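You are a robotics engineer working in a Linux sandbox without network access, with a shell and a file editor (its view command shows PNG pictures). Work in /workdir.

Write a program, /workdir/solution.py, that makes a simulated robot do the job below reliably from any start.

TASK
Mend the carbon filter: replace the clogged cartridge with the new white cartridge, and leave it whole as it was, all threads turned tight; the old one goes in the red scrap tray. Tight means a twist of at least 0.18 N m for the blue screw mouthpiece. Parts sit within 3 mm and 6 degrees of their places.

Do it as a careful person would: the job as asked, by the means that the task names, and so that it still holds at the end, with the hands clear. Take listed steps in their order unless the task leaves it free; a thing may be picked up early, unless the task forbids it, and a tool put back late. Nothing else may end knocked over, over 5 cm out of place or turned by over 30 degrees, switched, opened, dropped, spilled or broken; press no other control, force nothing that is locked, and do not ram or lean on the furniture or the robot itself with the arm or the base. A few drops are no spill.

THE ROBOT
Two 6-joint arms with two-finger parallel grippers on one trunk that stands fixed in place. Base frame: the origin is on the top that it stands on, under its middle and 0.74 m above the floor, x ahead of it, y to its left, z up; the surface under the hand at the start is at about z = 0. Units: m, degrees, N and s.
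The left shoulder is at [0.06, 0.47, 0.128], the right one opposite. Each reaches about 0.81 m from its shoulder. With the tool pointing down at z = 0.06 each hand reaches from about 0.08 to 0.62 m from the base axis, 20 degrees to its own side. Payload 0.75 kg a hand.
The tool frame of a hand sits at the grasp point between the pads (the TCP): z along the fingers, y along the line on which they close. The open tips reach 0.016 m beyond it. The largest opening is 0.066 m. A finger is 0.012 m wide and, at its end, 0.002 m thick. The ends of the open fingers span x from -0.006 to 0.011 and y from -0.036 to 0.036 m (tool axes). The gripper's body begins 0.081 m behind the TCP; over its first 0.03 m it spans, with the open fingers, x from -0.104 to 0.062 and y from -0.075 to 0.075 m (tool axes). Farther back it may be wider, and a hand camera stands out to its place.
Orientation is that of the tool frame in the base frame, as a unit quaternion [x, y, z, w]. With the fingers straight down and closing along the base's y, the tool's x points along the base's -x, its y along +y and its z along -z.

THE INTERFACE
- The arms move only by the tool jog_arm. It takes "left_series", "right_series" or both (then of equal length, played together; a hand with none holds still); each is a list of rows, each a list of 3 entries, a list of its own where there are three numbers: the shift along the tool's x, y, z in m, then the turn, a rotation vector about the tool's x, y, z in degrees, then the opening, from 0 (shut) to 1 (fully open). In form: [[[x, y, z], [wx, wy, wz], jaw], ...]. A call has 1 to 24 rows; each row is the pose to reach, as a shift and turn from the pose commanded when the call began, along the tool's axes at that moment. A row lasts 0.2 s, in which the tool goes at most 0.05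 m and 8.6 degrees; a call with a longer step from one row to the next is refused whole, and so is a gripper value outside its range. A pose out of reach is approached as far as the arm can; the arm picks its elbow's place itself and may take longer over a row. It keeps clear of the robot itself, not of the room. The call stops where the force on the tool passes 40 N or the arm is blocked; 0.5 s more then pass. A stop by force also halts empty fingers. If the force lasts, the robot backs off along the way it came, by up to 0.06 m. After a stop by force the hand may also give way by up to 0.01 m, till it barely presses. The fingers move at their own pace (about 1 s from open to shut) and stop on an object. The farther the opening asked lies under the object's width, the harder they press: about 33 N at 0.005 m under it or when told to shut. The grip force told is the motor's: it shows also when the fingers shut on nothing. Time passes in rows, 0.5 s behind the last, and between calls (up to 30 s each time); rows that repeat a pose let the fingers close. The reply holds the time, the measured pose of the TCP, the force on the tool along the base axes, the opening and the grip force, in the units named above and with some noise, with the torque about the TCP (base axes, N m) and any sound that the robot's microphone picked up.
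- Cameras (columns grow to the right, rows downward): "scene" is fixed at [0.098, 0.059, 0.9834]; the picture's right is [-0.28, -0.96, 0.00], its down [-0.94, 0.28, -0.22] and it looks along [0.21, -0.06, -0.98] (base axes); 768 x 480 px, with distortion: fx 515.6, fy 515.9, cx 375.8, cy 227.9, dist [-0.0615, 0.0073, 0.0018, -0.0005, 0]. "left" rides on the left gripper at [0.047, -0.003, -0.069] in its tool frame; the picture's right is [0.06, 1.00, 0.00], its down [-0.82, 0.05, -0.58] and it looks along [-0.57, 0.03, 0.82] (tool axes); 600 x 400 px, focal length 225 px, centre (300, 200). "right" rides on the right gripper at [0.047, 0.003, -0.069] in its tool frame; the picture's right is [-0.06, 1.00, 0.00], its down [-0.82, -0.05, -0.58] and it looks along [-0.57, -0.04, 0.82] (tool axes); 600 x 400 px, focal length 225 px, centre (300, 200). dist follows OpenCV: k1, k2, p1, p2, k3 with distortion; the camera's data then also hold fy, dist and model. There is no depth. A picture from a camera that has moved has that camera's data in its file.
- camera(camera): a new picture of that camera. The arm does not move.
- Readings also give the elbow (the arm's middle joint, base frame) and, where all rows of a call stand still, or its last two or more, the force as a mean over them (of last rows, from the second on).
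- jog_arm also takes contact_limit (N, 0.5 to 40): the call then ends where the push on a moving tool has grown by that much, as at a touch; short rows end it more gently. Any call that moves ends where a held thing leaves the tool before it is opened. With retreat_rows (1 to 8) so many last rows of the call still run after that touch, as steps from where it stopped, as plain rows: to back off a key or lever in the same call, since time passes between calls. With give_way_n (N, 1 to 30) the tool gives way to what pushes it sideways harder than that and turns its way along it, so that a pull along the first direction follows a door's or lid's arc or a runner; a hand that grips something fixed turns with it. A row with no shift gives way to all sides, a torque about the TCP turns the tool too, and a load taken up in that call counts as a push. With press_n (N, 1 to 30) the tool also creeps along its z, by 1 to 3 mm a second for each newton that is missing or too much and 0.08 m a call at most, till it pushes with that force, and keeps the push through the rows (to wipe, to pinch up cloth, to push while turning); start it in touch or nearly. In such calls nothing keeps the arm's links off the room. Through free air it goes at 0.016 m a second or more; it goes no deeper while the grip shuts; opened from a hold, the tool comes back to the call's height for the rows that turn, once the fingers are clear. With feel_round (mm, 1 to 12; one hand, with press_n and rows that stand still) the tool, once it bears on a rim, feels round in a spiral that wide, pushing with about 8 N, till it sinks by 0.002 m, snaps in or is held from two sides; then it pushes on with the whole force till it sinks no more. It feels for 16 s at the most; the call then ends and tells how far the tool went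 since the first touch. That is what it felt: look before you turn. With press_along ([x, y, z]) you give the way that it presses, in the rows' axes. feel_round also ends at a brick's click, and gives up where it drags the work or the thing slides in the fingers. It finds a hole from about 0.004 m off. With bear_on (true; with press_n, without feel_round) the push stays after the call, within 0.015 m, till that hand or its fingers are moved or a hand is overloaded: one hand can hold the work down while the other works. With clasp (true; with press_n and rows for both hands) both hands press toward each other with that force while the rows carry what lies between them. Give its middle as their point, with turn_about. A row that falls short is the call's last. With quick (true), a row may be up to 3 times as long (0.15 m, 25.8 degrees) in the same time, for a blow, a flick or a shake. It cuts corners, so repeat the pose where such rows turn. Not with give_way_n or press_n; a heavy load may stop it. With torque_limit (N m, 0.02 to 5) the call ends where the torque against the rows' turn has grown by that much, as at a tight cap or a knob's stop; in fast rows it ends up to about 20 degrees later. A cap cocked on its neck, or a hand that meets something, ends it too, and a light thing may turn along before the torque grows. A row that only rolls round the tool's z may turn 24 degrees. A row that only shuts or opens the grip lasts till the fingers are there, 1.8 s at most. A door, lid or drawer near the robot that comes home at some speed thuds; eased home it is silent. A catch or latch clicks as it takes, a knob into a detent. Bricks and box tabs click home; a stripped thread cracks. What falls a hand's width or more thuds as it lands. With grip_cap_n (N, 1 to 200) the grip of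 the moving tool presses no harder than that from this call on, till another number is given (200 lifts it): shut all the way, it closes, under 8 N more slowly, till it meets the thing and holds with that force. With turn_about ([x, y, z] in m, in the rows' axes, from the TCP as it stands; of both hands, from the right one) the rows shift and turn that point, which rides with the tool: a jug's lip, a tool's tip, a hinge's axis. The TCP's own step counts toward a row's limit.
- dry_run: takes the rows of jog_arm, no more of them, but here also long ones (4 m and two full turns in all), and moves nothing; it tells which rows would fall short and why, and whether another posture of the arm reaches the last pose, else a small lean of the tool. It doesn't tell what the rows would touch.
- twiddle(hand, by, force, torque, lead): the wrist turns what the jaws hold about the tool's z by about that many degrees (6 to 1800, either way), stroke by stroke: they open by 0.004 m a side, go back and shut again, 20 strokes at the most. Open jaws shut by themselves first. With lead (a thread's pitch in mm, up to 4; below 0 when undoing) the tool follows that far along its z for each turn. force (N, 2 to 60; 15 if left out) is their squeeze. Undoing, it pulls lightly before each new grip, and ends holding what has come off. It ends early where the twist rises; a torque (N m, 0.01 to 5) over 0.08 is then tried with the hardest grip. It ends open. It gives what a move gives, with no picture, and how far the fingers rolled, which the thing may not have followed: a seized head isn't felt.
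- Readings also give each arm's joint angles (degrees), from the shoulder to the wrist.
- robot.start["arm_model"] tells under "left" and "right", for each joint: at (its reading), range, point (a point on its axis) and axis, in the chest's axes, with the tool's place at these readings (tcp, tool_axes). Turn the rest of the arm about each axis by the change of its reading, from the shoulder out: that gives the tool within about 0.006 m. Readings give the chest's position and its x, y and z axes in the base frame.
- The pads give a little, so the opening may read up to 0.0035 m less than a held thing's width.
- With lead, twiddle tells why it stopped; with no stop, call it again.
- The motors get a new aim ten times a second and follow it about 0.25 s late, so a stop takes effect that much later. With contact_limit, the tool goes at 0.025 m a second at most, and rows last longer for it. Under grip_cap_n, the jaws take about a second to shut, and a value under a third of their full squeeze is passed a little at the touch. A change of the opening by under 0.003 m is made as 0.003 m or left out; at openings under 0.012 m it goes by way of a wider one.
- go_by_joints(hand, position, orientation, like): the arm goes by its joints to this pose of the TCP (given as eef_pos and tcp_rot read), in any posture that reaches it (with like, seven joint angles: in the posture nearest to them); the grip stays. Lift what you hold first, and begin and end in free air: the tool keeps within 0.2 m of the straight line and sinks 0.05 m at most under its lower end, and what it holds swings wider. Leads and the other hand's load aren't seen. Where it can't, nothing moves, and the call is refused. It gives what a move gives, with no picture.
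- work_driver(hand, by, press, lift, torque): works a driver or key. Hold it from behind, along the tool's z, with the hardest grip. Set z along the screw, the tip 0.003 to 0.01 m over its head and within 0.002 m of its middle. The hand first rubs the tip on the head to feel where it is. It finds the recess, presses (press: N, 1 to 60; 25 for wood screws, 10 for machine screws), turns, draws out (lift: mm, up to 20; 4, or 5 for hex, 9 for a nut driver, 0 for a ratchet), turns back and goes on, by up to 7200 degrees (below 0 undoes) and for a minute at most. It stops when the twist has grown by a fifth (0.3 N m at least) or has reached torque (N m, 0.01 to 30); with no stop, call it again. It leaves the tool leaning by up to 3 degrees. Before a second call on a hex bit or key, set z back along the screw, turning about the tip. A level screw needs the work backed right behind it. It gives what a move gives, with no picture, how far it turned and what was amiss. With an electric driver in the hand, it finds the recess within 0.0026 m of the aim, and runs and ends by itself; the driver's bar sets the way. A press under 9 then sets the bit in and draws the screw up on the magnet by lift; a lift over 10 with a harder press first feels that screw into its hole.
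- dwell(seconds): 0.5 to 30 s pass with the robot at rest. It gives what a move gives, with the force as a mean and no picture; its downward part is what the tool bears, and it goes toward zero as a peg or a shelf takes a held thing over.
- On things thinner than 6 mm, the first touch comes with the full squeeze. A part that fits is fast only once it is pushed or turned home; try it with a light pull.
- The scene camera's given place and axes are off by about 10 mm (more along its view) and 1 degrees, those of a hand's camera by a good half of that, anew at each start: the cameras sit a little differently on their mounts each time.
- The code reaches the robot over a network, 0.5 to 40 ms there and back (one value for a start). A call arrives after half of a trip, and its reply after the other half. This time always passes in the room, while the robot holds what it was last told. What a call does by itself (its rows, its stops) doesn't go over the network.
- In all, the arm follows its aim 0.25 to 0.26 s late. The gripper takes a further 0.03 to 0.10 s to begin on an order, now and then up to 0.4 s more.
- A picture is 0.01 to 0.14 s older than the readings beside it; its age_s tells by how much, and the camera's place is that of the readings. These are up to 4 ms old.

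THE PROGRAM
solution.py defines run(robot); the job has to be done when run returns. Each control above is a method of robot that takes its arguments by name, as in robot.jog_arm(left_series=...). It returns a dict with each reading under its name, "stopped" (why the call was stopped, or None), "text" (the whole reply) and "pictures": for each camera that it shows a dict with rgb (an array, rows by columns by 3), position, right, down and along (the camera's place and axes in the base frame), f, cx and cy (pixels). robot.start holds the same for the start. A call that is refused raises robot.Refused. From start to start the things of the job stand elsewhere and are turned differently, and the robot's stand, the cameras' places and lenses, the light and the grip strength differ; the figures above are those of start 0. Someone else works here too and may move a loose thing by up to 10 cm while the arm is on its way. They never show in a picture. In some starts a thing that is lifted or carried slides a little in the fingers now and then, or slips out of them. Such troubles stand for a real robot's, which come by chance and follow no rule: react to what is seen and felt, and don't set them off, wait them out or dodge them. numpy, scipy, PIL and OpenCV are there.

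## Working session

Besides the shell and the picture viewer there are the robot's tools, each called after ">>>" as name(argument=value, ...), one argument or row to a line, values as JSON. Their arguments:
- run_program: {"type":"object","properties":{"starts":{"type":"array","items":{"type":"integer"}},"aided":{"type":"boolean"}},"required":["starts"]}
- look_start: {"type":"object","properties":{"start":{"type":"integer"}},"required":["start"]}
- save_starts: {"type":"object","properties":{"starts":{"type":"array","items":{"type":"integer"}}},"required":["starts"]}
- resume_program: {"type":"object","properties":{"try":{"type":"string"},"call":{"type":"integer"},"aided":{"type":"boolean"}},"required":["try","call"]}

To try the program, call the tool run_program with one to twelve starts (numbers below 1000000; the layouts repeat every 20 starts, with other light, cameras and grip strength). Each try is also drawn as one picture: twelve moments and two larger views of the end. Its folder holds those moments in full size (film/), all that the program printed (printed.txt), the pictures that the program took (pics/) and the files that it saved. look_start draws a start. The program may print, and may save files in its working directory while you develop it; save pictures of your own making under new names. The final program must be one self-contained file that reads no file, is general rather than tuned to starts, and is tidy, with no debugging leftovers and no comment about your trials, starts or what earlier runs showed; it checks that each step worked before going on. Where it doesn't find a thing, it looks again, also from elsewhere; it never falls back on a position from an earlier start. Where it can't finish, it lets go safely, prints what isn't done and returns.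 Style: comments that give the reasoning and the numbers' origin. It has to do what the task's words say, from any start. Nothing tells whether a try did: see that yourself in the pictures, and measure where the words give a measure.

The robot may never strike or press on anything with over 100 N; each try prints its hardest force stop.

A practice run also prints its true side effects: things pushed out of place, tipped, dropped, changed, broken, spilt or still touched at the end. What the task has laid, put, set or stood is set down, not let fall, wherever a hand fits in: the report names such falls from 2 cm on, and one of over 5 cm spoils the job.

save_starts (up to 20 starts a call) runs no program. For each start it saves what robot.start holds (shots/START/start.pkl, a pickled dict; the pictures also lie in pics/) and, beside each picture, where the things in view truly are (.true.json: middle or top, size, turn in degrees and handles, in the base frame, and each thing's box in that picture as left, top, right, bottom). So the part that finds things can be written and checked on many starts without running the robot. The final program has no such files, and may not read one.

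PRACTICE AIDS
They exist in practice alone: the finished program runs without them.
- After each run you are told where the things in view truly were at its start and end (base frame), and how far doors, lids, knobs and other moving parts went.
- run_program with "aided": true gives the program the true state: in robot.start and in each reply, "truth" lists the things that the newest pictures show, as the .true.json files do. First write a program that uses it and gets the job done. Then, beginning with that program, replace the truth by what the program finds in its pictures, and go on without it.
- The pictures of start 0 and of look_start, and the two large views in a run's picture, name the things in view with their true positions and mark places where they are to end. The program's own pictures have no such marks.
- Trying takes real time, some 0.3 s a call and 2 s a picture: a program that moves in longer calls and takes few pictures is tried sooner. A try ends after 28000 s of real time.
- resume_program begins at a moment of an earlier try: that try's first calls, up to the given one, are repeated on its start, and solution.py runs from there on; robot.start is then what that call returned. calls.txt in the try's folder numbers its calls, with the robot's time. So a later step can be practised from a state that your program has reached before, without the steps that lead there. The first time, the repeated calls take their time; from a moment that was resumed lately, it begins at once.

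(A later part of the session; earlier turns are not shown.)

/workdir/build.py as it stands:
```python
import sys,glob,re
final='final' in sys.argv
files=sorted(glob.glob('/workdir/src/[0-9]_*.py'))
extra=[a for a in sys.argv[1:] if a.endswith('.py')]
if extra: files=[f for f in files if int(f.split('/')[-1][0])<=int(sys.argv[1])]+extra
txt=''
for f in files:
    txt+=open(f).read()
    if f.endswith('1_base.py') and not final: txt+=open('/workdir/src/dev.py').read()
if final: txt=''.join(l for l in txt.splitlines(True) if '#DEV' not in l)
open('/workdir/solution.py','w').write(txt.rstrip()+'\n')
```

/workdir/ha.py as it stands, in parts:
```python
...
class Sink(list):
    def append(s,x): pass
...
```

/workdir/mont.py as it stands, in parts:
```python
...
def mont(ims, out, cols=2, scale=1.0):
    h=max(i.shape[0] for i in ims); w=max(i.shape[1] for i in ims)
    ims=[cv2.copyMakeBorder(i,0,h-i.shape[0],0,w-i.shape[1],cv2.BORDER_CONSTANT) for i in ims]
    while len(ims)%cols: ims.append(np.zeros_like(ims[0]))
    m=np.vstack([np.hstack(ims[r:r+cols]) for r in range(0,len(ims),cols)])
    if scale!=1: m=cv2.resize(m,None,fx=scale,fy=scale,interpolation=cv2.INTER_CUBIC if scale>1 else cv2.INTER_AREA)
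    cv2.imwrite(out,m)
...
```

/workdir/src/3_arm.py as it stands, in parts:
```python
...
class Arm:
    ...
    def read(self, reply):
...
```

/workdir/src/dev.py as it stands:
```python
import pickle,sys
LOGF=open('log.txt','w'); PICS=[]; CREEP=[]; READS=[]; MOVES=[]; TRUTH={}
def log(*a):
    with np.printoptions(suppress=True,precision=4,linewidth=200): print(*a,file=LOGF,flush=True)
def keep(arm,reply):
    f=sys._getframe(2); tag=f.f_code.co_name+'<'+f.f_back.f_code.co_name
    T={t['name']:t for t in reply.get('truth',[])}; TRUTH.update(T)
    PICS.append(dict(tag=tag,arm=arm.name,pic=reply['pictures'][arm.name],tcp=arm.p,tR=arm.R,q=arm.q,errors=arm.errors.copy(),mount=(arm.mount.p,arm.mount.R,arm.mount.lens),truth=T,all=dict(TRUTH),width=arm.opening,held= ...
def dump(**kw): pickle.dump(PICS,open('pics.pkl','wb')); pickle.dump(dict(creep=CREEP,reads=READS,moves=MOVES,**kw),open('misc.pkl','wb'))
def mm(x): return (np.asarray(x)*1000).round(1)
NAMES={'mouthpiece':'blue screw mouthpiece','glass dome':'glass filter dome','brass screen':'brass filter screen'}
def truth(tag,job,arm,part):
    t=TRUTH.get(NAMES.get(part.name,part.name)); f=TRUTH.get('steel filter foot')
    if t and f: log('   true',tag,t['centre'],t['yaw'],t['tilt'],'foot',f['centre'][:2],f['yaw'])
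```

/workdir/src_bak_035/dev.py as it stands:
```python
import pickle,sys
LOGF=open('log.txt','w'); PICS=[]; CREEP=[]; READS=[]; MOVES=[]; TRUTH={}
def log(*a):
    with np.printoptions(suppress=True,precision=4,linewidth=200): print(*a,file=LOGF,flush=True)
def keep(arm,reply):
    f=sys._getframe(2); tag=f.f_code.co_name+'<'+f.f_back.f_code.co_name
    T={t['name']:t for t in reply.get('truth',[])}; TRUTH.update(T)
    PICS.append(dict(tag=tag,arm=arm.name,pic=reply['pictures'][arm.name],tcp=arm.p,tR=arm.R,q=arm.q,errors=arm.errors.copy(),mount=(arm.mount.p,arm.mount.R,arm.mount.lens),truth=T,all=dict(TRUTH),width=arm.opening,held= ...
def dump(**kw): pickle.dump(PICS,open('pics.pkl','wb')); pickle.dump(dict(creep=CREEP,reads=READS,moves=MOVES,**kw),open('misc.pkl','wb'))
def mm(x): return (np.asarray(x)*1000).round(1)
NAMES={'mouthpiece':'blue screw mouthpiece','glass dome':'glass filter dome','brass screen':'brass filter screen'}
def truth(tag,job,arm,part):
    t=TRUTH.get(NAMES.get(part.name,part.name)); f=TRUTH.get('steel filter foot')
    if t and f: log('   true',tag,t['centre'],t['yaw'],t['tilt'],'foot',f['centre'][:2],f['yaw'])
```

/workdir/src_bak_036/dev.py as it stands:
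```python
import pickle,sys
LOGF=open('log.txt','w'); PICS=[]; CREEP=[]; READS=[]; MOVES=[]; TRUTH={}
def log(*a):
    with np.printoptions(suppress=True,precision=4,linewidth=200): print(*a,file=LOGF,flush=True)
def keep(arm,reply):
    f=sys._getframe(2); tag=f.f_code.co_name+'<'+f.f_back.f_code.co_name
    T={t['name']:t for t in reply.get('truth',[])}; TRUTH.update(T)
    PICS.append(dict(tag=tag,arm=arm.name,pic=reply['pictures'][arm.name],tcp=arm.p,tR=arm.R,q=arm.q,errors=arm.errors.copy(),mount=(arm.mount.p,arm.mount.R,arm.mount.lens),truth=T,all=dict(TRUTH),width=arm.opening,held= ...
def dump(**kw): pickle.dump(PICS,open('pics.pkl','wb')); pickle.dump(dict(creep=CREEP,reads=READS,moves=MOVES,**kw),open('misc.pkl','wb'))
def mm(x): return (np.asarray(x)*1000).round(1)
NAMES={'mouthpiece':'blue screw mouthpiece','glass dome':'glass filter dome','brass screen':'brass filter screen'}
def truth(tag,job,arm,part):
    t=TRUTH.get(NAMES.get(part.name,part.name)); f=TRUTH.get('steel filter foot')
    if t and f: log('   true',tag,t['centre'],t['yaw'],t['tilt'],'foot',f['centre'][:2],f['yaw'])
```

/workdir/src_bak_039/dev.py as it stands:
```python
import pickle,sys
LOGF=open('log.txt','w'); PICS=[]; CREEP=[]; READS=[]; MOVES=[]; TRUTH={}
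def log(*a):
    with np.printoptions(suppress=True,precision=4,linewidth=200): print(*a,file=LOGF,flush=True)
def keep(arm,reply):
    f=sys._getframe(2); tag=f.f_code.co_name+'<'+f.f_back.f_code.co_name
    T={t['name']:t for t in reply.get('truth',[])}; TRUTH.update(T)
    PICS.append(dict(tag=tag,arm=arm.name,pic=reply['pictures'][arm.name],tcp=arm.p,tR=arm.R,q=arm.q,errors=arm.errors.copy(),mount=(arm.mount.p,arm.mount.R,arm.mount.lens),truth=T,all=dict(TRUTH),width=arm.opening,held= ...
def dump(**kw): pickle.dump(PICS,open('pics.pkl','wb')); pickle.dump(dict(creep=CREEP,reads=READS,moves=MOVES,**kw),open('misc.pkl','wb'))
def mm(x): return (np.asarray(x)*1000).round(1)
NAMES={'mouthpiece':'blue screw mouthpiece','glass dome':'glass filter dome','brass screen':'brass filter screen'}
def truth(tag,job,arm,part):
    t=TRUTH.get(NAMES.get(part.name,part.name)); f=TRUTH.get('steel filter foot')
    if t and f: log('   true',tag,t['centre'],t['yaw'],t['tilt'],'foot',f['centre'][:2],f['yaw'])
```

>>> run_program(
  starts=[304,305,306,307,310,311,312,314,315,317,318,319],
  aided=false,
)

```text
start 304: the program ran to its end; ended at 1774 s after 1288 calls; force stops 0; side effects: none; picture: runs/040_start304/film.png
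truly, at the start (base frame, m): white cartridge middle [0.25, -0.306, 0.031], turned 14.0 degrees; glass filter dome middle [0.305, -0.048, 0.065], turned -90.0 degrees; blue screw mouthpiece middle [0.305, -0.048, 0.121], turned -90.0 degrees; scrap top [0.265, 0.187, 0.015], turned -90.0 degrees; red scrap tray middle [0.265, 0.187, 0.02], turned -90.0 degrees; steel filter foot middle [0.316, -0.048, 0.064], turned -90.0 degrees; green work board middle [0.415, -0.048, 0.006], turned -90.0 degrees; filter leaflet middle [0.572, -0.048, 0.144], turned -90.0 degrees
truly, at the end (base frame, m): white cartridge middle [0.305, -0.047, 0.051], turned 33.0 degrees; brass filter screen middle [0.306, -0.046, 0.079], turned -89.0 degrees; glass filter dome middle [0.305, -0.047, 0.065], turned -86.0 degrees; blue screw mouthpiece middle [0.306, -0.046, 0.121], turned 119.0 degrees; clogged cartridge middle [0.267, 0.184, 0.035], turned -79.0 degrees; scrap top [0.265, 0.187, 0.015], turned -90.0 degrees; red scrap tray middle [0.265, 0.187, 0.02], turned -90.0 degrees; steel filter foot middle [0.317, -0.046, 0.064], turned -90.0 degrees; filter leaflet middle [0.572, -0.048, 0.144], turned -90.0 degrees; green work board middle [0.415, -0.048, 0.006], turned -90.0 degrees
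Starting a step anew: the glass dome is not where it was.
The filter is mended.

start 305: the program ran to its end; ended at 2098 s after 1392 calls; force stops 0; side effects: none; picture: runs/040_start305/film.png
truly, at the start (base frame, m): white cartridge middle [0.269, -0.242, 0.031], turned -90.0 degrees; glass filter dome middle [0.305, 0.052, 0.065], turned -90.0 degrees; blue screw mouthpiece middle [0.305, 0.052, 0.121], turned -90.0 degrees; scrap top [0.265, 0.287, 0.015], turned -90.0 degrees; steel filter foot middle [0.316, 0.052, 0.064], turned -90.0 degrees; red scrap tray middle [0.265, 0.287, 0.02], turned -90.0 degrees; green work board middle [0.415, 0.052, 0.006], turned -90.0 degrees; filter leaflet middle [0.572, 0.052, 0.144], turned -90.0 degrees
truly, at the end (base frame, m): glass filter dome middle [0.309, 0.051, 0.065], turned -92.0 degrees; blue screw mouthpiece middle [0.308, 0.051, 0.121], turned -18.0 degrees; clogged cartridge middle [0.266, 0.284, 0.035], turned -71.0 degrees; scrap top [0.265, 0.287, 0.015], turned -90.0 degrees; red scrap tray middle [0.265, 0.287, 0.02], turned -90.0 degrees; steel filter foot middle [0.319, 0.051, 0.064], turned -93.0 degrees; filter leaflet middle [0.572, 0.052, 0.144], turned -90.0 degrees; green work board middle [0.415, 0.052, 0.006], turned -90.0 degrees
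The filter is mended.

start 306: the program ran to its end; ended at 2210 s after 1481 calls; force stops 0; side effects: none; picture: runs/040_start306/film.png
truly, at the start (base frame, m): white cartridge middle [0.242, -0.232, 0.031], turned -80.0 degrees; glass filter dome middle [0.305, -0.048, 0.065], turned -90.0 degrees; blue screw mouthpiece middle [0.305, -0.048, 0.121], turned -90.0 degrees; scrap top [0.265, 0.187, 0.015], turned -90.0 degrees; steel filter foot middle [0.316, -0.048, 0.064], turned -90.0 degrees; red scrap tray middle [0.265, 0.187, 0.02], turned -90.0 degrees; green work board middle [0.415, -0.048, 0.006], turned -90.0 degrees; filter leaflet middle [0.572, -0.048, 0.144], turned -90.0 degrees
truly, at the end (base frame, m): white cartridge middle [0.304, -0.047, 0.051], turned -77.0 degrees; brass filter screen middle [0.304, -0.048, 0.079], turned -90.0 degrees; glass filter dome middle [0.304, -0.046, 0.065], turned -94.0 degrees; blue screw mouthpiece middle [0.304, -0.047, 0.121], turned -12.0 degrees; clogged cartridge middle [0.265, 0.185, 0.035], turned -79.0 degrees; scrap top [0.265, 0.187, 0.015], turned -90.0 degrees; red scrap tray middle [0.265, 0.187, 0.02], turned -90.0 degrees; filter leaflet middle [0.572, -0.048, 0.144], turned -90.0 degrees; steel filter foot middle [0.315, -0.048, 0.064], turned -93.0 degrees; green work board middle [0.415, -0.048, 0.006], turned -90.0 degrees
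The filter is mended.

start 307: the program ran to its end; ended at 2066 s after 1380 calls; force stops 0; side effects: none; picture: runs/040_start307/film.png
truly, at the start (base frame, m): white cartridge middle [0.221, -0.285, 0.031], turned 12.0 degrees; glass filter dome middle [0.255, 0.002, 0.065], turned -90.0 degrees; blue screw mouthpiece middle [0.255, 0.002, 0.121], turned -90.0 degrees; scrap top [0.215, 0.237, 0.015], turned -90.0 degrees; filter leaflet middle [0.522, 0.002, 0.144], turned -90.0 degrees; steel filter foot middle [0.266, 0.002, 0.064], turned -90.0 degrees; green work board middle [0.365, 0.002, 0.006], turned -90.0 degrees; red scrap tray middle [0.215, 0.237, 0.02], turned -90.0 degrees
truly, at the end (base frame, m): glass filter dome middle [0.255, 0.002, 0.065], turned -94.0 degrees; blue screw mouthpiece middle [0.255, 0.003, 0.121], turned -116.0 degrees; clogged cartridge middle [0.217, 0.234, 0.035], turned -74.0 degrees; scrap top [0.215, 0.237, 0.015], turned -90.0 degrees; red scrap tray middle [0.215, 0.237, 0.02], turned -90.0 degrees; filter leaflet middle [0.522, 0.002, 0.144], turned -90.0 degrees; green work board middle [0.365, 0.002, 0.006], turned -90.0 degrees; steel filter foot middle [0.266, 0.003, 0.064], turned -92.0 degrees
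The white cartridge missed the rod.
The filter is mended.

start 310: the program ran to its end; ended at 1809 s after 1313 calls; force stops 0; side effects: none; picture: runs/040_start310/film.png
truly, at the start (base frame, m): white cartridge middle [0.37, -0.15, 0.031], turned 99.0 degrees; glass filter dome middle [0.355, 0.052, 0.065], turned -90.0 degrees; blue screw mouthpiece middle [0.355, 0.052, 0.121], turned -90.0 degrees; scrap top [0.315, 0.287, 0.015], turned -90.0 degrees; red scrap tray middle [0.315, 0.287, 0.02], turned -90.0 degrees; steel filter foot middle [0.366, 0.052, 0.064], turned -90.0 degrees; green work board middle [0.465, 0.052, 0.006], turned -90.0 degrees; filter leaflet middle [0.622, 0.052, 0.144], turned -90.0 degrees
truly, at the end (base frame, m): glass filter dome middle [0.355, 0.052, 0.065], turned -92.0 degrees; blue screw mouthpiece middle [0.354, 0.053, 0.121], turned -32.0 degrees; clogged cartridge middle [0.317, 0.286, 0.035], turned -71.0 degrees; scrap top [0.315, 0.287, 0.015], turned -90.0 degrees; red scrap tray middle [0.315, 0.287, 0.02], turned -90.0 degrees; steel filter foot middle [0.365, 0.052, 0.064], turned -92.0 degrees; green work board middle [0.465, 0.052, 0.006], turned -90.0 degrees; filter leaflet middle [0.622, 0.052, 0.144], turned -90.0 degrees
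The filter is mended.

start 311: the program ran to its end; ended at 2883 s after 1859 calls; force stops 0; side effects: none; picture: runs/040_start311/film.png
truly, at the start (base frame, m): white cartridge middle [0.412, -0.191, 0.031], turned 82.0 degrees; glass filter dome middle [0.355, 0.002, 0.065], turned -90.0 degrees; blue screw mouthpiece middle [0.355, 0.002, 0.121], turned -90.0 degrees; scrap top [0.315, 0.237, 0.015], turned -90.0 degrees; red scrap tray middle [0.315, 0.237, 0.02], turned -90.0 degrees; steel filter foot middle [0.366, 0.002, 0.064], turned -90.0 degrees; green work board middle [0.465, 0.002, 0.006], turned -90.0 degrees; filter leaflet middle [0.622, 0.002, 0.144], turned -90.0 degrees
truly, at the end (base frame, m): glass filter dome middle [0.355, 0.004, 0.065], turned -121.0 degrees; blue screw mouthpiece middle [0.355, 0.005, 0.121], turned 99.0 degrees; clogged cartridge middle [0.316, 0.238, 0.035], turned -77.0 degrees; scrap top [0.315, 0.237, 0.015], turned -90.0 degrees; red scrap tray middle [0.315, 0.237, 0.02], turned -90.0 degrees; steel filter foot middle [0.366, 0.004, 0.064], turned -97.0 degrees; green work board middle [0.465, 0.002, 0.006], turned -90.0 degrees; filter leaflet middle [0.622, 0.002, 0.144], turned -90.0 degrees
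The white cartridge missed the rod.
The white cartridge missed the rod.
The white cartridge missed the rod.
The white cartridge missed the rod.
The white cartridge missed the rod.
Starting a step anew: the white cartridge does not go on the rod.
The filter is mended.

start 312: the program ran to its end; ended at 1592 s after 1176 calls; force stops 0; side effects: none; picture: runs/040_start312/film.png
truly, at the start (base frame, m): white cartridge middle [0.143, -0.208, 0.031], turned -71.0 degrees; glass filter dome middle [0.255, 0.002, 0.065], turned -90.0 degrees; blue screw mouthpiece middle [0.255, 0.002, 0.121], turned -90.0 degrees; scrap top [0.215, 0.237, 0.015], turned -90.0 degrees; red scrap tray middle [0.215, 0.237, 0.02], turned -90.0 degrees; steel filter foot middle [0.266, 0.002, 0.064], turned -90.0 degrees; green work board middle [0.365, 0.002, 0.006], turned -90.0 degrees; filter leaflet middle [0.522, 0.002, 0.144], turned -90.0 degrees
truly, at the end (base frame, m): glass filter dome middle [0.254, 0.004, 0.065], turned -92.0 degrees; blue screw mouthpiece middle [0.255, 0.003, 0.121], turned -129.0 degrees; clogged cartridge middle [0.216, 0.235, 0.035], turned -79.0 degrees; scrap top [0.215, 0.237, 0.015], turned -90.0 degrees; red scrap tray middle [0.215, 0.237, 0.02], turned -90.0 degrees; filter leaflet middle [0.522, 0.002, 0.144], turned -90.0 degrees; green work board middle [0.365, 0.002, 0.006], turned -90.0 degrees; steel filter foot middle [0.266, 0.003, 0.064], turned -92.0 degrees
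The filter is mended.

start 314: the program ran to its end; ended at 1620 s after 1241 calls; force stops 0; side effects: none; picture: runs/040_start314/film.png
truly, at the start (base frame, m): white cartridge middle [0.267, -0.275, 0.031], turned -29.0 degrees; glass filter dome middle [0.355, -0.098, 0.065], turned -90.0 degrees; blue screw mouthpiece middle [0.355, -0.098, 0.121], turned -90.0 degrees; scrap top [0.315, 0.137, 0.015], turned -90.0 degrees; red scrap tray middle [0.315, 0.137, 0.02], turned -90.0 degrees; steel filter foot middle [0.366, -0.098, 0.064], turned -90.0 degrees; green work board middle [0.465, -0.098, 0.006], turned -90.0 degrees; filter leaflet middle [0.622, -0.098, 0.144], turned -90.0 degrees
truly, at the end (base frame, m): white cartridge middle [0.357, -0.098, 0.051], turned -23.0 degrees; brass filter screen middle [0.357, -0.098, 0.079], turned -91.0 degrees; glass filter dome middle [0.358, -0.097, 0.065], turned -90.0 degrees; blue screw mouthpiece middle [0.358, -0.098, 0.121], turned 2.0 degrees; clogged cartridge middle [0.316, 0.135, 0.035], turned -18.0 degrees; scrap top [0.315, 0.137, 0.015], turned -90.0 degrees; red scrap tray middle [0.315, 0.137, 0.02], turned -90.0 degrees; steel filter foot middle [0.369, -0.098, 0.064], turned -90.0 degrees; green work board middle [0.465, -0.098, 0.006], turned -90.0 degrees; filter leaflet middle [0.622, -0.098, 0.144], turned -90.0 degrees; wand dock middle [0.454, 0.685, 0.069], turned -90.0 degrees
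The filter is mended.

start 315: the program ran to its end; ended at 1679 s after 1196 calls; force stops 0; side effects: none; picture: runs/040_start315/film.png
truly, at the start (base frame, m): white cartridge middle [0.279, -0.201, 0.031], turned 66.0 degrees; glass filter dome middle [0.305, -0.048, 0.065], turned -90.0 degrees; blue screw mouthpiece middle [0.305, -0.048, 0.121], turned -90.0 degrees; scrap top [0.265, 0.187, 0.015], turned -90.0 degrees; steel filter foot middle [0.316, -0.048, 0.064], turned -90.0 degrees; red scrap tray middle [0.265, 0.187, 0.02], turned -90.0 degrees; green work board middle [0.415, -0.048, 0.006], turned -90.0 degrees; filter leaflet middle [0.572, -0.048, 0.144], turned -90.0 degrees
truly, at the end (base frame, m): white cartridge middle [0.304, -0.05, 0.051], turned 72.0 degrees; brass filter screen middle [0.303, -0.05, 0.079], turned -101.0 degrees; glass filter dome middle [0.305, -0.049, 0.065], turned -93.0 degrees; blue screw mouthpiece middle [0.304, -0.049, 0.121], turned -122.0 degrees; clogged cartridge middle [0.266, 0.188, 0.035], turned -77.0 degrees; scrap top [0.265, 0.187, 0.015], turned -90.0 degrees; red scrap tray middle [0.265, 0.187, 0.02], turned -90.0 degrees; steel filter foot middle [0.315, -0.05, 0.064], turned -91.0 degrees; filter leaflet middle [0.572, -0.048, 0.144], turned -90.0 degrees; green work board middle [0.415, -0.048, 0.006], turned -90.0 degrees
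The filter is mended.

start 317: the program ran to its end; ended at 2856 s after 1734 calls; force stops 0; side effects: none; picture: runs/040_start317/film.png
truly, at the start (base frame, m): white cartridge middle [0.321, -0.284, 0.031], turned 95.0 degrees; glass filter dome middle [0.305, 0.002, 0.065], turned -90.0 degrees; blue screw mouthpiece middle [0.305, 0.002, 0.121], turned -90.0 degrees; scrap top [0.265, 0.237, 0.015], turned -90.0 degrees; steel filter foot middle [0.316, 0.002, 0.064], turned -90.0 degrees; red scrap tray middle [0.265, 0.237, 0.02], turned -90.0 degrees; green work board middle [0.415, 0.002, 0.006], turned -90.0 degrees; filter leaflet middle [0.572, 0.002, 0.144], turned -90.0 degrees
truly, at the end (base frame, m): white cartridge middle [0.304, 0.002, 0.051], turned 119.0 degrees; brass filter screen middle [0.304, 0.002, 0.079], turned -133.0 degrees; glass filter dome middle [0.305, 0.003, 0.065], turned -93.0 degrees; blue screw mouthpiece middle [0.304, 0.002, 0.121], turned -32.0 degrees; clogged cartridge middle [0.268, 0.236, 0.035], turned -75.0 degrees; scrap top [0.265, 0.237, 0.015], turned -90.0 degrees; red scrap tray middle [0.265, 0.237, 0.02], turned -90.0 degrees; filter leaflet middle [0.572, 0.002, 0.144], turned -90.0 degrees; steel filter foot middle [0.316, 0.001, 0.064], turned -93.0 degrees; green work board middle [0.415, 0.002, 0.006], turned -90.0 degrees
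The filter is mended.

start 318: the program ran to its end; ended at 1975 s after 1395 calls; force stops 0; side effects: none; picture: runs/040_start318/film.png
truly, at the start (base frame, m): white cartridge middle [0.245, -0.18, 0.031], turned 103.0 degrees; glass filter dome middle [0.305, 0.002, 0.065], turned -90.0 degrees; blue screw mouthpiece middle [0.305, 0.002, 0.121], turned -90.0 degrees; scrap top [0.265, 0.237, 0.015], turned -90.0 degrees; steel filter foot middle [0.316, 0.002, 0.064], turned -90.0 degrees; red scrap tray middle [0.265, 0.237, 0.02], turned -90.0 degrees; green work board middle [0.415, 0.002, 0.006], turned -90.0 degrees; filter leaflet middle [0.572, 0.002, 0.144], turned -90.0 degrees
truly, at the end (base frame, m): glass filter dome middle [0.305, 0.003, 0.065], turned -92.0 degrees; blue screw mouthpiece middle [0.305, 0.003, 0.121], turned 12.0 degrees; clogged cartridge middle [0.266, 0.237, 0.035], turned -75.0 degrees; scrap top [0.265, 0.237, 0.015], turned -90.0 degrees; red scrap tray middle [0.265, 0.237, 0.02], turned -90.0 degrees; steel filter foot middle [0.316, 0.003, 0.064], turned -92.0 degrees; filter leaflet middle [0.572, 0.002, 0.144], turned -90.0 degrees; green work board middle [0.415, 0.002, 0.006], turned -90.0 degrees
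Starting a step anew: the glass dome is not in the fingers.
The filter is mended.

start 319: the program ran to its end; ended at 1802 s after 1271 calls; force stops 0; side effects: none; picture: runs/040_start319/film.png
truly, at the start (base frame, m): white cartridge middle [0.374, -0.102, 0.031], turned 123.0 degrees; glass filter dome middle [0.305, 0.052, 0.065], turned -90.0 degrees; blue screw mouthpiece middle [0.305, 0.052, 0.121], turned -90.0 degrees; scrap top [0.265, 0.287, 0.015], turned -90.0 degrees; red scrap tray middle [0.265, 0.287, 0.02], turned -90.0 degrees; steel filter foot middle [0.316, 0.052, 0.064], turned -90.0 degrees; green work board middle [0.415, 0.052, 0.006], turned -90.0 degrees; filter leaflet middle [0.572, 0.052, 0.144], turned -90.0 degrees
truly, at the end (base frame, m): glass filter dome middle [0.306, 0.051, 0.065], turned -93.0 degrees; blue screw mouthpiece middle [0.305, 0.052, 0.121], turned -3.0 degrees; clogged cartridge middle [0.265, 0.286, 0.035], turned -72.0 degrees; scrap top [0.265, 0.287, 0.015], turned -90.0 degrees; red scrap tray middle [0.265, 0.287, 0.02], turned -90.0 degrees; filter leaflet middle [0.572, 0.052, 0.144], turned -90.0 degrees; steel filter foot middle [0.317, 0.051, 0.064], turned -94.0 degrees; green work board middle [0.415, 0.052, 0.006], turned -90.0 degrees
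The filter is mended.
```

View /workdir/runs/040_start311/film.png

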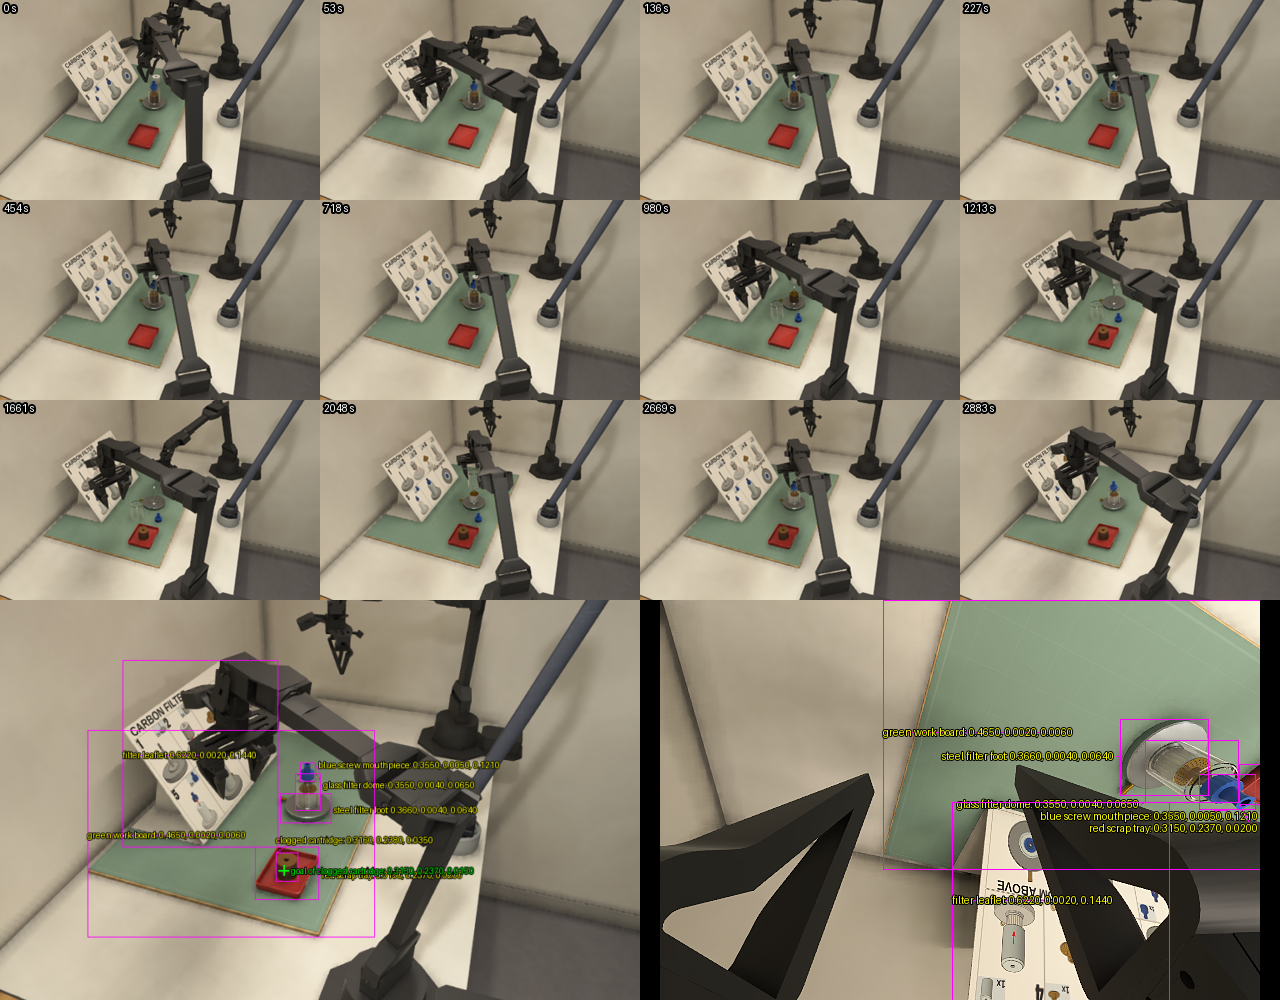

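```bash
cd /workdir; ls runs/040_start311 runs/040_start311/film; ls runs/040_start311/pics | wc -l; head -5 runs/040_start311/calls.txt | cut -c1-300; cat mont.py
```

```text
runs/040_start311:
calls.txt
film
film.png
pics
printed.txt
solution.py

runs/040_start311/film:
00_0s.png
01_53s.png
02_136s.png
03_227s.png
04_454s.png
05_718s.png
06_980s.png
07_1213s.png
08_1661s.png
09_2048s.png
10_2669s.png
11_2883s.png
860
1 2.5 s jog_arm
2 3.6 s jog_arm
3 3.6 s camera
4 6.7 s jog_arm
5 7.9 s jog_arm
import sys, cv2, numpy as np
def mont(ims, out, cols=2, scale=1.0):
    h=max(i.shape[0] for i in ims); w=max(i.shape[1] for i in ims)
    ims=[cv2.copyMakeBorder(i,0,h-i.shape[0],0,w-i.shape[1],cv2.BORDER_CONSTANT) for i in ims]
    while len(ims)%cols: ims.append(np.zeros_like(ims[0]))
    m=np.vstack([np.hstack(ims[r:r+cols]) for r in range(0,len(ims),cols)])
    if scale!=1: m=cv2.resize(m,None,fx=scale,fy=scale,interpolation=cv2.INTER_CUBIC if scale>1 else cv2.INTER_AREA)
    cv2.imwrite(out,m)
if __name__=='__main__':
    out,cols,scale=sys.argv[1],int(sys.argv[2]),float(sys.argv[3])
    ims=[]
    for f in sys.argv[4:]:
        im=cv2.imread(f); cv2.putText(im,f.split('/')[-1][:-4],(4,14),0,0.5,(0,255,255),1); ims.append(im)
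    mont(ims,out,cols,scale)
```

```bash
cd /workdir && cat > ends.py <<'EOF'
import sys,glob,cv2,numpy as np
from mont import mont
ims=[]
for d in sorted(glob.glob(f'runs/{sys.argv[1]}_*')):
    f=sorted(glob.glob(d+'/film/*.png'))[-1]; im=cv2.imread(f)
    b=im.astype(int); m=((b[...,0]-b[...,2]>55)&(b[...,0]-b[...,1]>35)).astype(np.uint8)
    n,l,s,c=cv2.connectedComponentsWithStats(m); k=1+s[1:,4].argmax(); x,y=c[k]
    h=im.shape[0]//9
    cr=cv2.resize(cv2.getRectSubPix(im,(2*h,2*h),(float(x),float(y+h*0.5))),(300,300),interpolation=cv2.INTER_CUBIC)
    cv2.putText(cr,d[-8:],(4,14),0,0.5,(0,255,255),1); ims.append(cr)
mont(ims,'v/ends.png',4); print(im.shape)
EOF
python3 ends.py 040; python3 build.py
```

```text
(400, 640, 3)
```

View /workdir/v/ends.png

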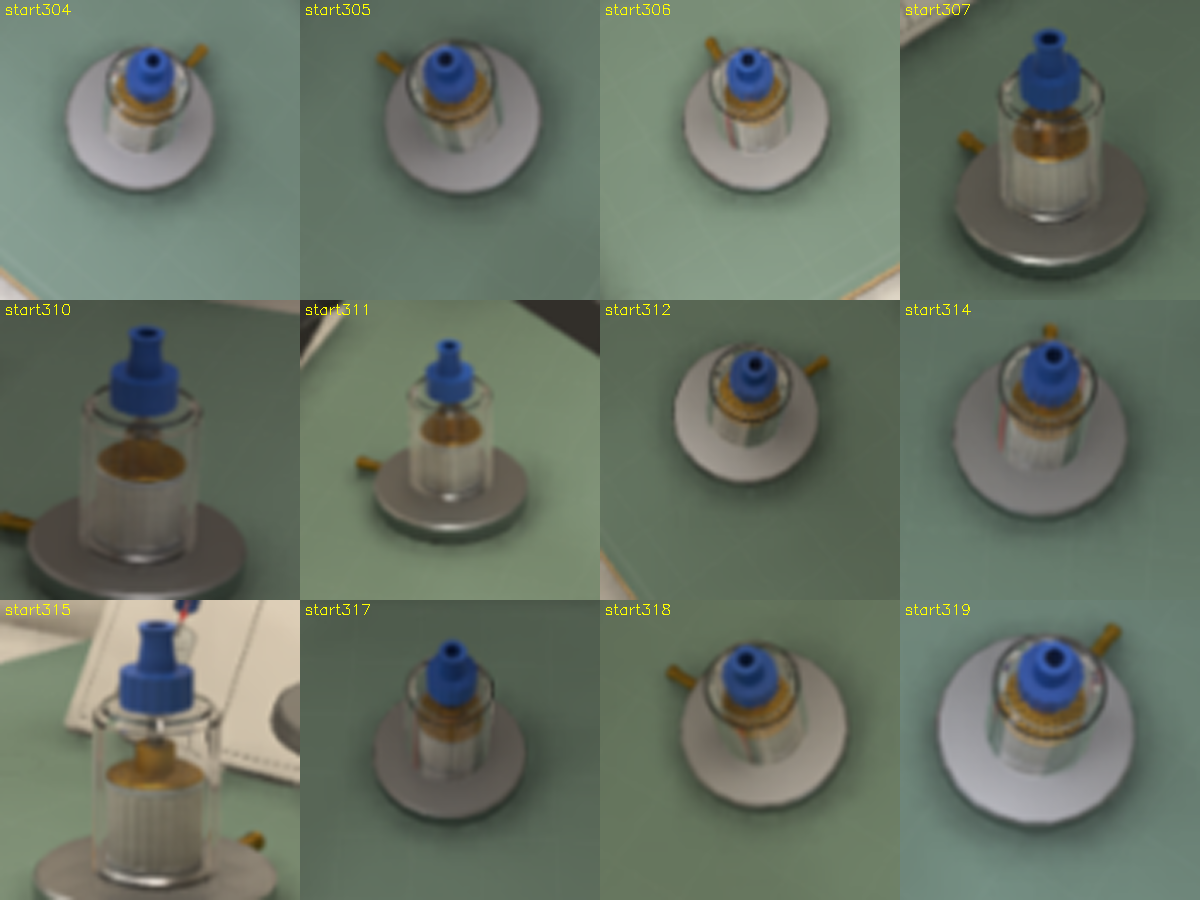

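>>> run_program(
  starts=[311,307,317],
  aided=true,
)

```text
start 311: the program ran to its end; ended at 2542 s after 1617 calls; force stops 0; side effects: none; picture: runs/041_start311/film.png
truly, at the start (base frame, m): white cartridge middle [0.412, -0.191, 0.031], turned 82.0 degrees; glass filter dome middle [0.355, 0.002, 0.065], turned -90.0 degrees; blue screw mouthpiece middle [0.355, 0.002, 0.121], turned -90.0 degrees; scrap top [0.315, 0.237, 0.015], turned -90.0 degrees; red scrap tray middle [0.315, 0.237, 0.02], turned -90.0 degrees; steel filter foot middle [0.366, 0.002, 0.064], turned -90.0 degrees; green work board middle [0.465, 0.002, 0.006], turned -90.0 degrees; filter leaflet middle [0.622, 0.002, 0.144], turned -90.0 degrees
truly, at the end (base frame, m): glass filter dome middle [0.356, 0.001, 0.065], turned -82.0 degrees; blue screw mouthpiece middle [0.355, 0.001, 0.121], turned -118.0 degrees; clogged cartridge middle [0.315, 0.237, 0.035], turned -79.0 degrees; scrap top [0.315, 0.237, 0.015], turned -90.0 degrees; red scrap tray middle [0.315, 0.237, 0.02], turned -90.0 degrees; filter leaflet middle [0.622, 0.002, 0.144], turned -90.0 degrees; steel filter foot middle [0.367, 0.001, 0.064], turned -92.0 degrees; green work board middle [0.465, 0.002, 0.006], turned -90.0 degrees
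The filter is mended.

start 307: the program ran to its end; ended at 1571 s after 1143 calls; force stops 0; side effects: none; picture: runs/041_start307/film.png
truly, at the start (base frame, m): white cartridge middle [0.221, -0.285, 0.031], turned 12.0 degrees; glass filter dome middle [0.255, 0.002, 0.065], turned -90.0 degrees; blue screw mouthpiece middle [0.255, 0.002, 0.121], turned -90.0 degrees; scrap top [0.215, 0.237, 0.015], turned -90.0 degrees; filter leaflet middle [0.522, 0.002, 0.144], turned -90.0 degrees; steel filter foot middle [0.266, 0.002, 0.064], turned -90.0 degrees; green work board middle [0.365, 0.002, 0.006], turned -90.0 degrees; red scrap tray middle [0.215, 0.237, 0.02], turned -90.0 degrees
truly, at the end (base frame, m): glass filter dome middle [0.254, 0.004, 0.065], turned -92.0 degrees; blue screw mouthpiece middle [0.255, 0.004, 0.121], turned -132.0 degrees; clogged cartridge middle [0.216, 0.234, 0.035], turned -72.0 degrees; scrap top [0.215, 0.237, 0.015], turned -90.0 degrees; red scrap tray middle [0.215, 0.237, 0.02], turned -90.0 degrees; filter leaflet middle [0.522, 0.002, 0.144], turned -90.0 degrees; green work board middle [0.365, 0.002, 0.006], turned -90.0 degrees; steel filter foot middle [0.266, 0.003, 0.064], turned -92.0 degrees
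The filter is mended.

start 317: the program ran to its end; ended at 2606 s after 1626 calls; force stops 0; side effects: none; picture: runs/041_start317/film.png
truly, at the start (base frame, m): white cartridge middle [0.321, -0.284, 0.031], turned 95.0 degrees; glass filter dome middle [0.305, 0.002, 0.065], turned -90.0 degrees; blue screw mouthpiece middle [0.305, 0.002, 0.121], turned -90.0 degrees; scrap top [0.265, 0.237, 0.015], turned -90.0 degrees; steel filter foot middle [0.316, 0.002, 0.064], turned -90.0 degrees; red scrap tray middle [0.265, 0.237, 0.02], turned -90.0 degrees; green work board middle [0.415, 0.002, 0.006], turned -90.0 degrees; filter leaflet middle [0.572, 0.002, 0.144], turned -90.0 degrees
truly, at the end (base frame, m): white cartridge middle [0.304, 0.0, 0.051], turned 120.0 degrees; brass filter screen middle [0.305, -0.001, 0.079], turned 151.0 degrees; glass filter dome middle [0.304, 0.0, 0.065], turned -125.0 degrees; blue screw mouthpiece middle [0.305, 0.0, 0.121], turned -3.0 degrees; clogged cartridge middle [0.266, 0.235, 0.035], turned -76.0 degrees; scrap top [0.265, 0.237, 0.015], turned -90.0 degrees; red scrap tray middle [0.265, 0.237, 0.02], turned -90.0 degrees; filter leaflet middle [0.572, 0.002, 0.144], turned -90.0 degrees; steel filter foot middle [0.316, -0.001, 0.064], turned -92.0 degrees; green work board middle [0.415, 0.002, 0.006], turned -90.0 degrees
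Starting a step anew: the glass dome is not where it was.
The filter is mended.
```

```bash
cd /workdir && cp final_040.py solution.py; python3 rep.py 041; grep -n -A32 "BRING white cartridge on the rod" runs/041_start311/log.txt | tail -42 | cut -c1-170
```

```text
041_start307 legs 8 creeps 62 entered [-8.7 -6.8 -8.  -5.1] [0.21 0.29 0.28 0.38] [0.28 0.3  0.39] filled 26.9
041_start311 legs 8 creeps 174 entered [-5.5 -7.1 -8.  -5.2] [0.24 0.33 0.33] [0.34] filled 28.8
        hand glass dome 0.33 0.94 SLID [0.6 0.3 3.9] [-0.8 -0.2 0.1]
       STOP left None True [0.3601 0.011 0.2071]
041_start317 legs 9 creeps 174 entered [-7.5 -5.6 -7.4 -5.1] [0.19 0.24 0.34 0.35] [0.21 0.25 0.27 0.37] filled 25.2
       RETRY the glass dome is not where it was [(1424.9, ([0.38 , 0.3322, 0.2518])), (1431.0, ([ 0.3443, -0.1216, 0.1157]))]
       look_for glass dome [ 0.2623 -0.1812 0.22 ] [ 0.2821 -0.1608 0.012 ] 0.91
entered 12 xy 50/90/100 [0.4 0.8 0.9] z [-8.7 -8.  -6.9 -5.1 -5.1] q 
foot 101 xy 50/90/100 [0.4 1.  2. ] z [0. 0. 0. 0. 0.] q [44. 52. 63.]
lower 27 xy 50/90/100 [0.7 1.4 2.1] z [-1.  -0.5  0.3  1.8  4.7] q 
place 34 xy 50/90/100 [ 0.4  1.5 13.4] z [-1.1 -0.9 -0.2  0.2  0.6] q [ 3.  81.2 99. ]
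settle n [ 2.   9.6 14. ] angle [0.4 0.8 2.2]
144:BRING white cartridge on the rod right [ 0.4084 -0.19    0.011 ] [0.3488 0.0023 0.031 ] t 969.4 lean 4.0 roll [np.float64(0.0), np.float64(0.0)]
145-  place white cartridge [-0.3  0.  -0.6] 1.0
146-  settle 11 [ 2.1 -3.8 -1.3] [ 0.8 -0.9  0.5] 0.6
147-  place white cartridge [0.  0.5 0. ] 0.97
148-  settle 1 [0.8 2.2 1.4] [ 0.1 -0.5 -0.9] 0.97
149-  held white cartridge 0.0403 0.93 [-0.3 -0.3  0. ] [-0.   0.5 30.9]
150-  hand white cartridge 0.94 0.94  [ 0.4  0.2 -0.3] [-0.3 -0.2  0. ]
151-  foot [0.1 1.  0. ] 0.65 47
152-  hand white cartridge 0.6 0.68  [-0.2 -0.   0.2] [ 0.  0. -0.]
153-  settle 13 [-3.5  1.6  1.7] [-0.5  2.2 -3.1] 1.87
154-  foot [ 0.1 -0.2  0. ] 0.58 42
155-  hand white cartridge 0.64 0.69  [-0.4 -0.   0.4] [ 0.  0. -0.]
156-   true aim [0.354, 0.002, 0.148] 101.0 0 foot [0.366, 0.002] -90.0
157-  sink 16.8 22.0 17.9
158-  foot [ 0.1 -0.   0. ] 0.62 45
159-  hand white cartridge 0.71 0.74  [ 0.1  0.  -0.1] [-0.  0.  0.]
160-  entered white cartridge [-0.1 -0.4 -5.5]
161-  hand white cartridge 0.68 0.76  [-0.1 -0.   0.2] [-0.  0.  0.]
162-  hand white cartridge 0.55 0.65  [0.1 0.  0. ] [ 0.  0. -0.]
163-  lower white cartridge [ 0.3 -0.1 -0.5]
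164-BRING brass screen on the rod right [ 0.2503 -0.0769  0.011 ] [0.3491 0.0031 0.071 ] t 1338.0 lean 4.0 roll [np.float64(-0.0), np.float64(-0.0)]
165-  place brass screen [-0.3 -0.1 -0.6] 1.0
166-  settle 2 [-1.2 -2.1 -1.5] [ 0.2  0.1 -0.4] 0.65
167-  place brass screen [ 0.3 -0.3 -0.5] 1.0
168-  settle 0 [-0.4  0.1  0.8] [-0.4  0.3  0.7] 0.45
169-  held brass screen 0.0158 1.0 [ 0.7 -0.1 -0.2] [ 0.2 -0.6 19.1]
170-  hand brass screen 1.0 1.0  [ 0.1  0.1 -0.2] [-0.3 -0.4  0. ]
171-  foot [ 0.1 -0.2  0. ] 0.69 50
172-  hand brass screen 1.0 1.0  [ 0.2  0.2 -0.3] [-0.8 -0.2  0.1]
173-  settle 0 [ 0.3 -1.   2.1] [ 0.4 -0.9  0.4] 0.29
174-  foot [-0.3 -0.3  0. ] 0.74 50
175-  hand brass screen 1.0 1.0  [ 0.1  0.2 -0.1] [-0.6 -0.3  0. ]
176-  settle 5 [-0.1  0.5  2.2] [0.7 1.  1.6] 0.68
```

```bash
cd /workdir && grep -n "BRING\|^cal\|^survey\|^mount" runs/041_start31[17]/log.txt | cut -c1-230; grep -c "settle 14" runs/041*/log.txt; grep "settle 14" runs/041_start317/log.txt | head -30
```

```text
runs/041_start311/log.txt:1:mount 1.0 1.0 [-0.   0.1  0.1]
runs/041_start311/log.txt:2:mount 0.9722222222222222 0.9861111111111112 [-0.1 -0.  -0. ]
runs/041_start311/log.txt:22:cal right 9 [-0.11 -0.07 -0.21 -1.12  1.49 -2.71] -0.8 [ 0.3551 -0.001   0.011 ] 0.25752575043436465
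runs/041_start311/log.txt:41:cal left 9 [ 2.07  0.08  0.01 -4.51  0.01  3.75] -1.9 [0.3492 0.0027 0.011 ] 0.2546624745965234
runs/041_start311/log.txt:42:survey [0.3492 0.0027 0.011 ] tray [0.3126 0.239  0.015 ] 0.98 white [ 0.4084 -0.19    0.0101] 1.0 easel 0.529197718027577 1197
runs/041_start311/log.txt:101:BRING mouthpiece aside left [0.3485 0.0023 0.1105] [0.2892 0.1127 0.011 ] t 749.6 lean 4.0 roll [np.float64(-0.0), np.float64(0.0)]
runs/041_start311/log.txt:112:BRING glass dome aside left [0.3487 0.0021 0.027 ] [0.3892 0.1227 0.011 ] t 798.1 lean 6.0 roll [np.float64(-0.0), np.float64(0.0)]
runs/041_start311/log.txt:122:BRING brass screen aside right [0.3486 0.0023 0.071 ] [ 0.2492 -0.0773  0.011 ] t 74.3 lean 2.0 roll [np.float64(0.0), np.float64(-0.0)]
runs/041_start311/log.txt:132:BRING clogged cartridge in the scrap tray left [0.3493 0.003  0.031 ] [0.3126 0.239  0.015 ] t 878.8 lean 4.0 roll [np.float64(0.0), np.float64(-0.0)]
runs/041_start311/log.txt:144:BRING white cartridge on the rod right [ 0.4084 -0.19    0.011 ] [0.3488 0.0023 0.031 ] t 969.4 lean 4.0 roll [np.float64(0.0), np.float64(0.0)]
runs/041_start311/log.txt:164:BRING brass screen on the rod right [ 0.2503 -0.0769  0.011 ] [0.3491 0.0031 0.071 ] t 1338.0 lean 4.0 roll [np.float64(-0.0), np.float64(-0.0)]
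runs/041_start311/log.txt:190:BRING glass dome on the rod left [0.389 0.123 0.011] [0.3488 0.0029 0.027 ] t 1045.8 lean 6.0 roll [np.float64(-0.0), np.float64(-0.0)]
runs/041_start311/log.txt:210:BRING mouthpiece on the rod left [0.29   0.1131 0.011 ] [0.3482 0.0023 0.1105] t 1651.7 lean 4.0 roll [np.float64(0.0), np.float64(0.0)]
runs/041_start317/log.txt:1:mount 1.0 1.0 [-0.2 -0.   0.1]
runs/041_start317/log.txt:2:mount 1.0 1.0 [-0.1 -0.2  0.1]
runs/041_start317/log.txt:22:cal right 9 [-0.56 -0.09 -0.08  1.61  3.69  0.67] -0.3 [0.2925 0.0035 0.011 ] 0.3222531053082699
runs/041_start317/log.txt:41:cal left 9 [ 0.3  -0.09 -0.13  1.19 -1.    0.06] -0.6 [ 0.3031 -0.0018  0.011 ] 0.31620011210934573
runs/041_start317/log.txt:42:survey [ 0.3031 -0.0018  0.011 ] tray [0.2667 0.2333 0.015 ] 0.98 white [ 0.315  -0.2877  0.0105] 1.0 easel 0.4780793594806831 1220
runs/041_start317/log.txt:97:BRING mouthpiece aside right [ 0.3034 -0.0004  0.1105] [ 0.2431 -0.1118  0.011 ] t 545.1 lean 0.0 roll [np.float64(0.0), np.float64(0.0)]
runs/041_start317/log.txt:108:BRING glass dome aside right [ 0.3032 -0.0007  0.027 ] [ 0.3431 -0.1218  0.011 ] t 619.3 lean 0.0 roll [np.float64(-0.0), np.float64(0.0)]
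runs/041_start317/log.txt:118:BRING brass screen aside left [ 0.3026 -0.002   0.071 ] [0.2031 0.0782 0.011 ] t 129.7 lean 0.0 roll [np.float64(0.0), np.float64(-30.0)]
runs/041_start317/log.txt:128:BRING clogged cartridge in the scrap tray left [ 0.3033 -0.0023  0.031 ] [0.2667 0.2333 0.015 ] t 787.0 lean 0.0 roll [np.float64(-0.0), np.float64(0.0)]
runs/041_start317/log.txt:140:BRING white cartridge on the rod right [ 0.315  -0.2877  0.011 ] [ 0.3032 -0.0023  0.031 ] t 716.2 lean 0.0 roll [np.float64(-0.0), np.float64(-0.0)]
runs/041_start317/log.txt:168:BRING brass screen on the rod left [0.198 0.08  0.011] [ 0.3028 -0.0011  0.071 ] t 870.8 lean 2.0 roll [np.float64(90.0), np.float64(-0.0)]
runs/041_start317/log.txt:191:BRING glass dome on the rod right [ 0.3432 -0.1224  0.011 ] [ 0.3032 -0.0019  0.027 ] t 1252.9 lean 0.0 roll [np.float64(-0.0), np.float64(0.0)]
runs/041_start317/log.txt:198:BRING glass dome on the rod right [ 0.2821 -0.1608  0.011 ] [ 0.3032 -0.0019  0.027 ] t 1460.0 lean 0.0 roll [np.float64(30.0), np.float64(0.0)]
runs/041_start317/log.txt:225:BRING mouthpiece on the rod right [ 0.2452 -0.1122  0.011 ] [ 0.303  -0.0019  0.1105] t 1679.5 lean 0.0 roll [np.float64(-0.0), np.float64(-0.0)]
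runs/041_start307/log.txt:0
runs/041_start311/log.txt:0
runs/041_start317/log.txt:5
  settle 14 [1.1 0.8 0.6] [0.2 0.1 1.2] 0.21
  settle 14 [-0.2 -0.8  1.4] [ 0.1 -0.5  1.5] 0.23
  settle 14 [ 1.  -0.1  0.3] [0.2 0.7 0.8] 0.64
  settle 14 [0.4 1.  0.9] [ 0.2 -0.3 -0.7] 0.1
  settle 14 [ 0.1 -1.1 -0.7] [ 0.3  0.6 -1.9] 0.4
```

```bash
cd /workdir && ls runs/040_start311/pics | sed -n '1,6p'; python3 - <<'EOF'
import json,glob,numpy as np
np.set_printoptions(suppress=True,precision=4,linewidth=200)
fs=sorted(glob.glob('runs/040_start311/pics/*.json'))
print(len(fs),open(fs[10]).read()[:600])
calls=[l.split() for l in open('runs/040_start311/calls.txt')]
cams=[c for c in calls if c[3]=='camera']
print(len(cams))
EOF
```

```text
000_left.json
000_left.png
000_right.json
000_right.png
000_scene.json
000_scene.png
430 {"position": [0.282, -0.1455, 0.3161], "right": [-0.7827, 0.6224, 0.0013], "down": [0.5132, 0.6443, 0.567], "along": [0.352, 0.4445, -0.8237], "f": 225.4, "cx": 300.0, "cy": 200.0, "age_s": 0.128}
427
```

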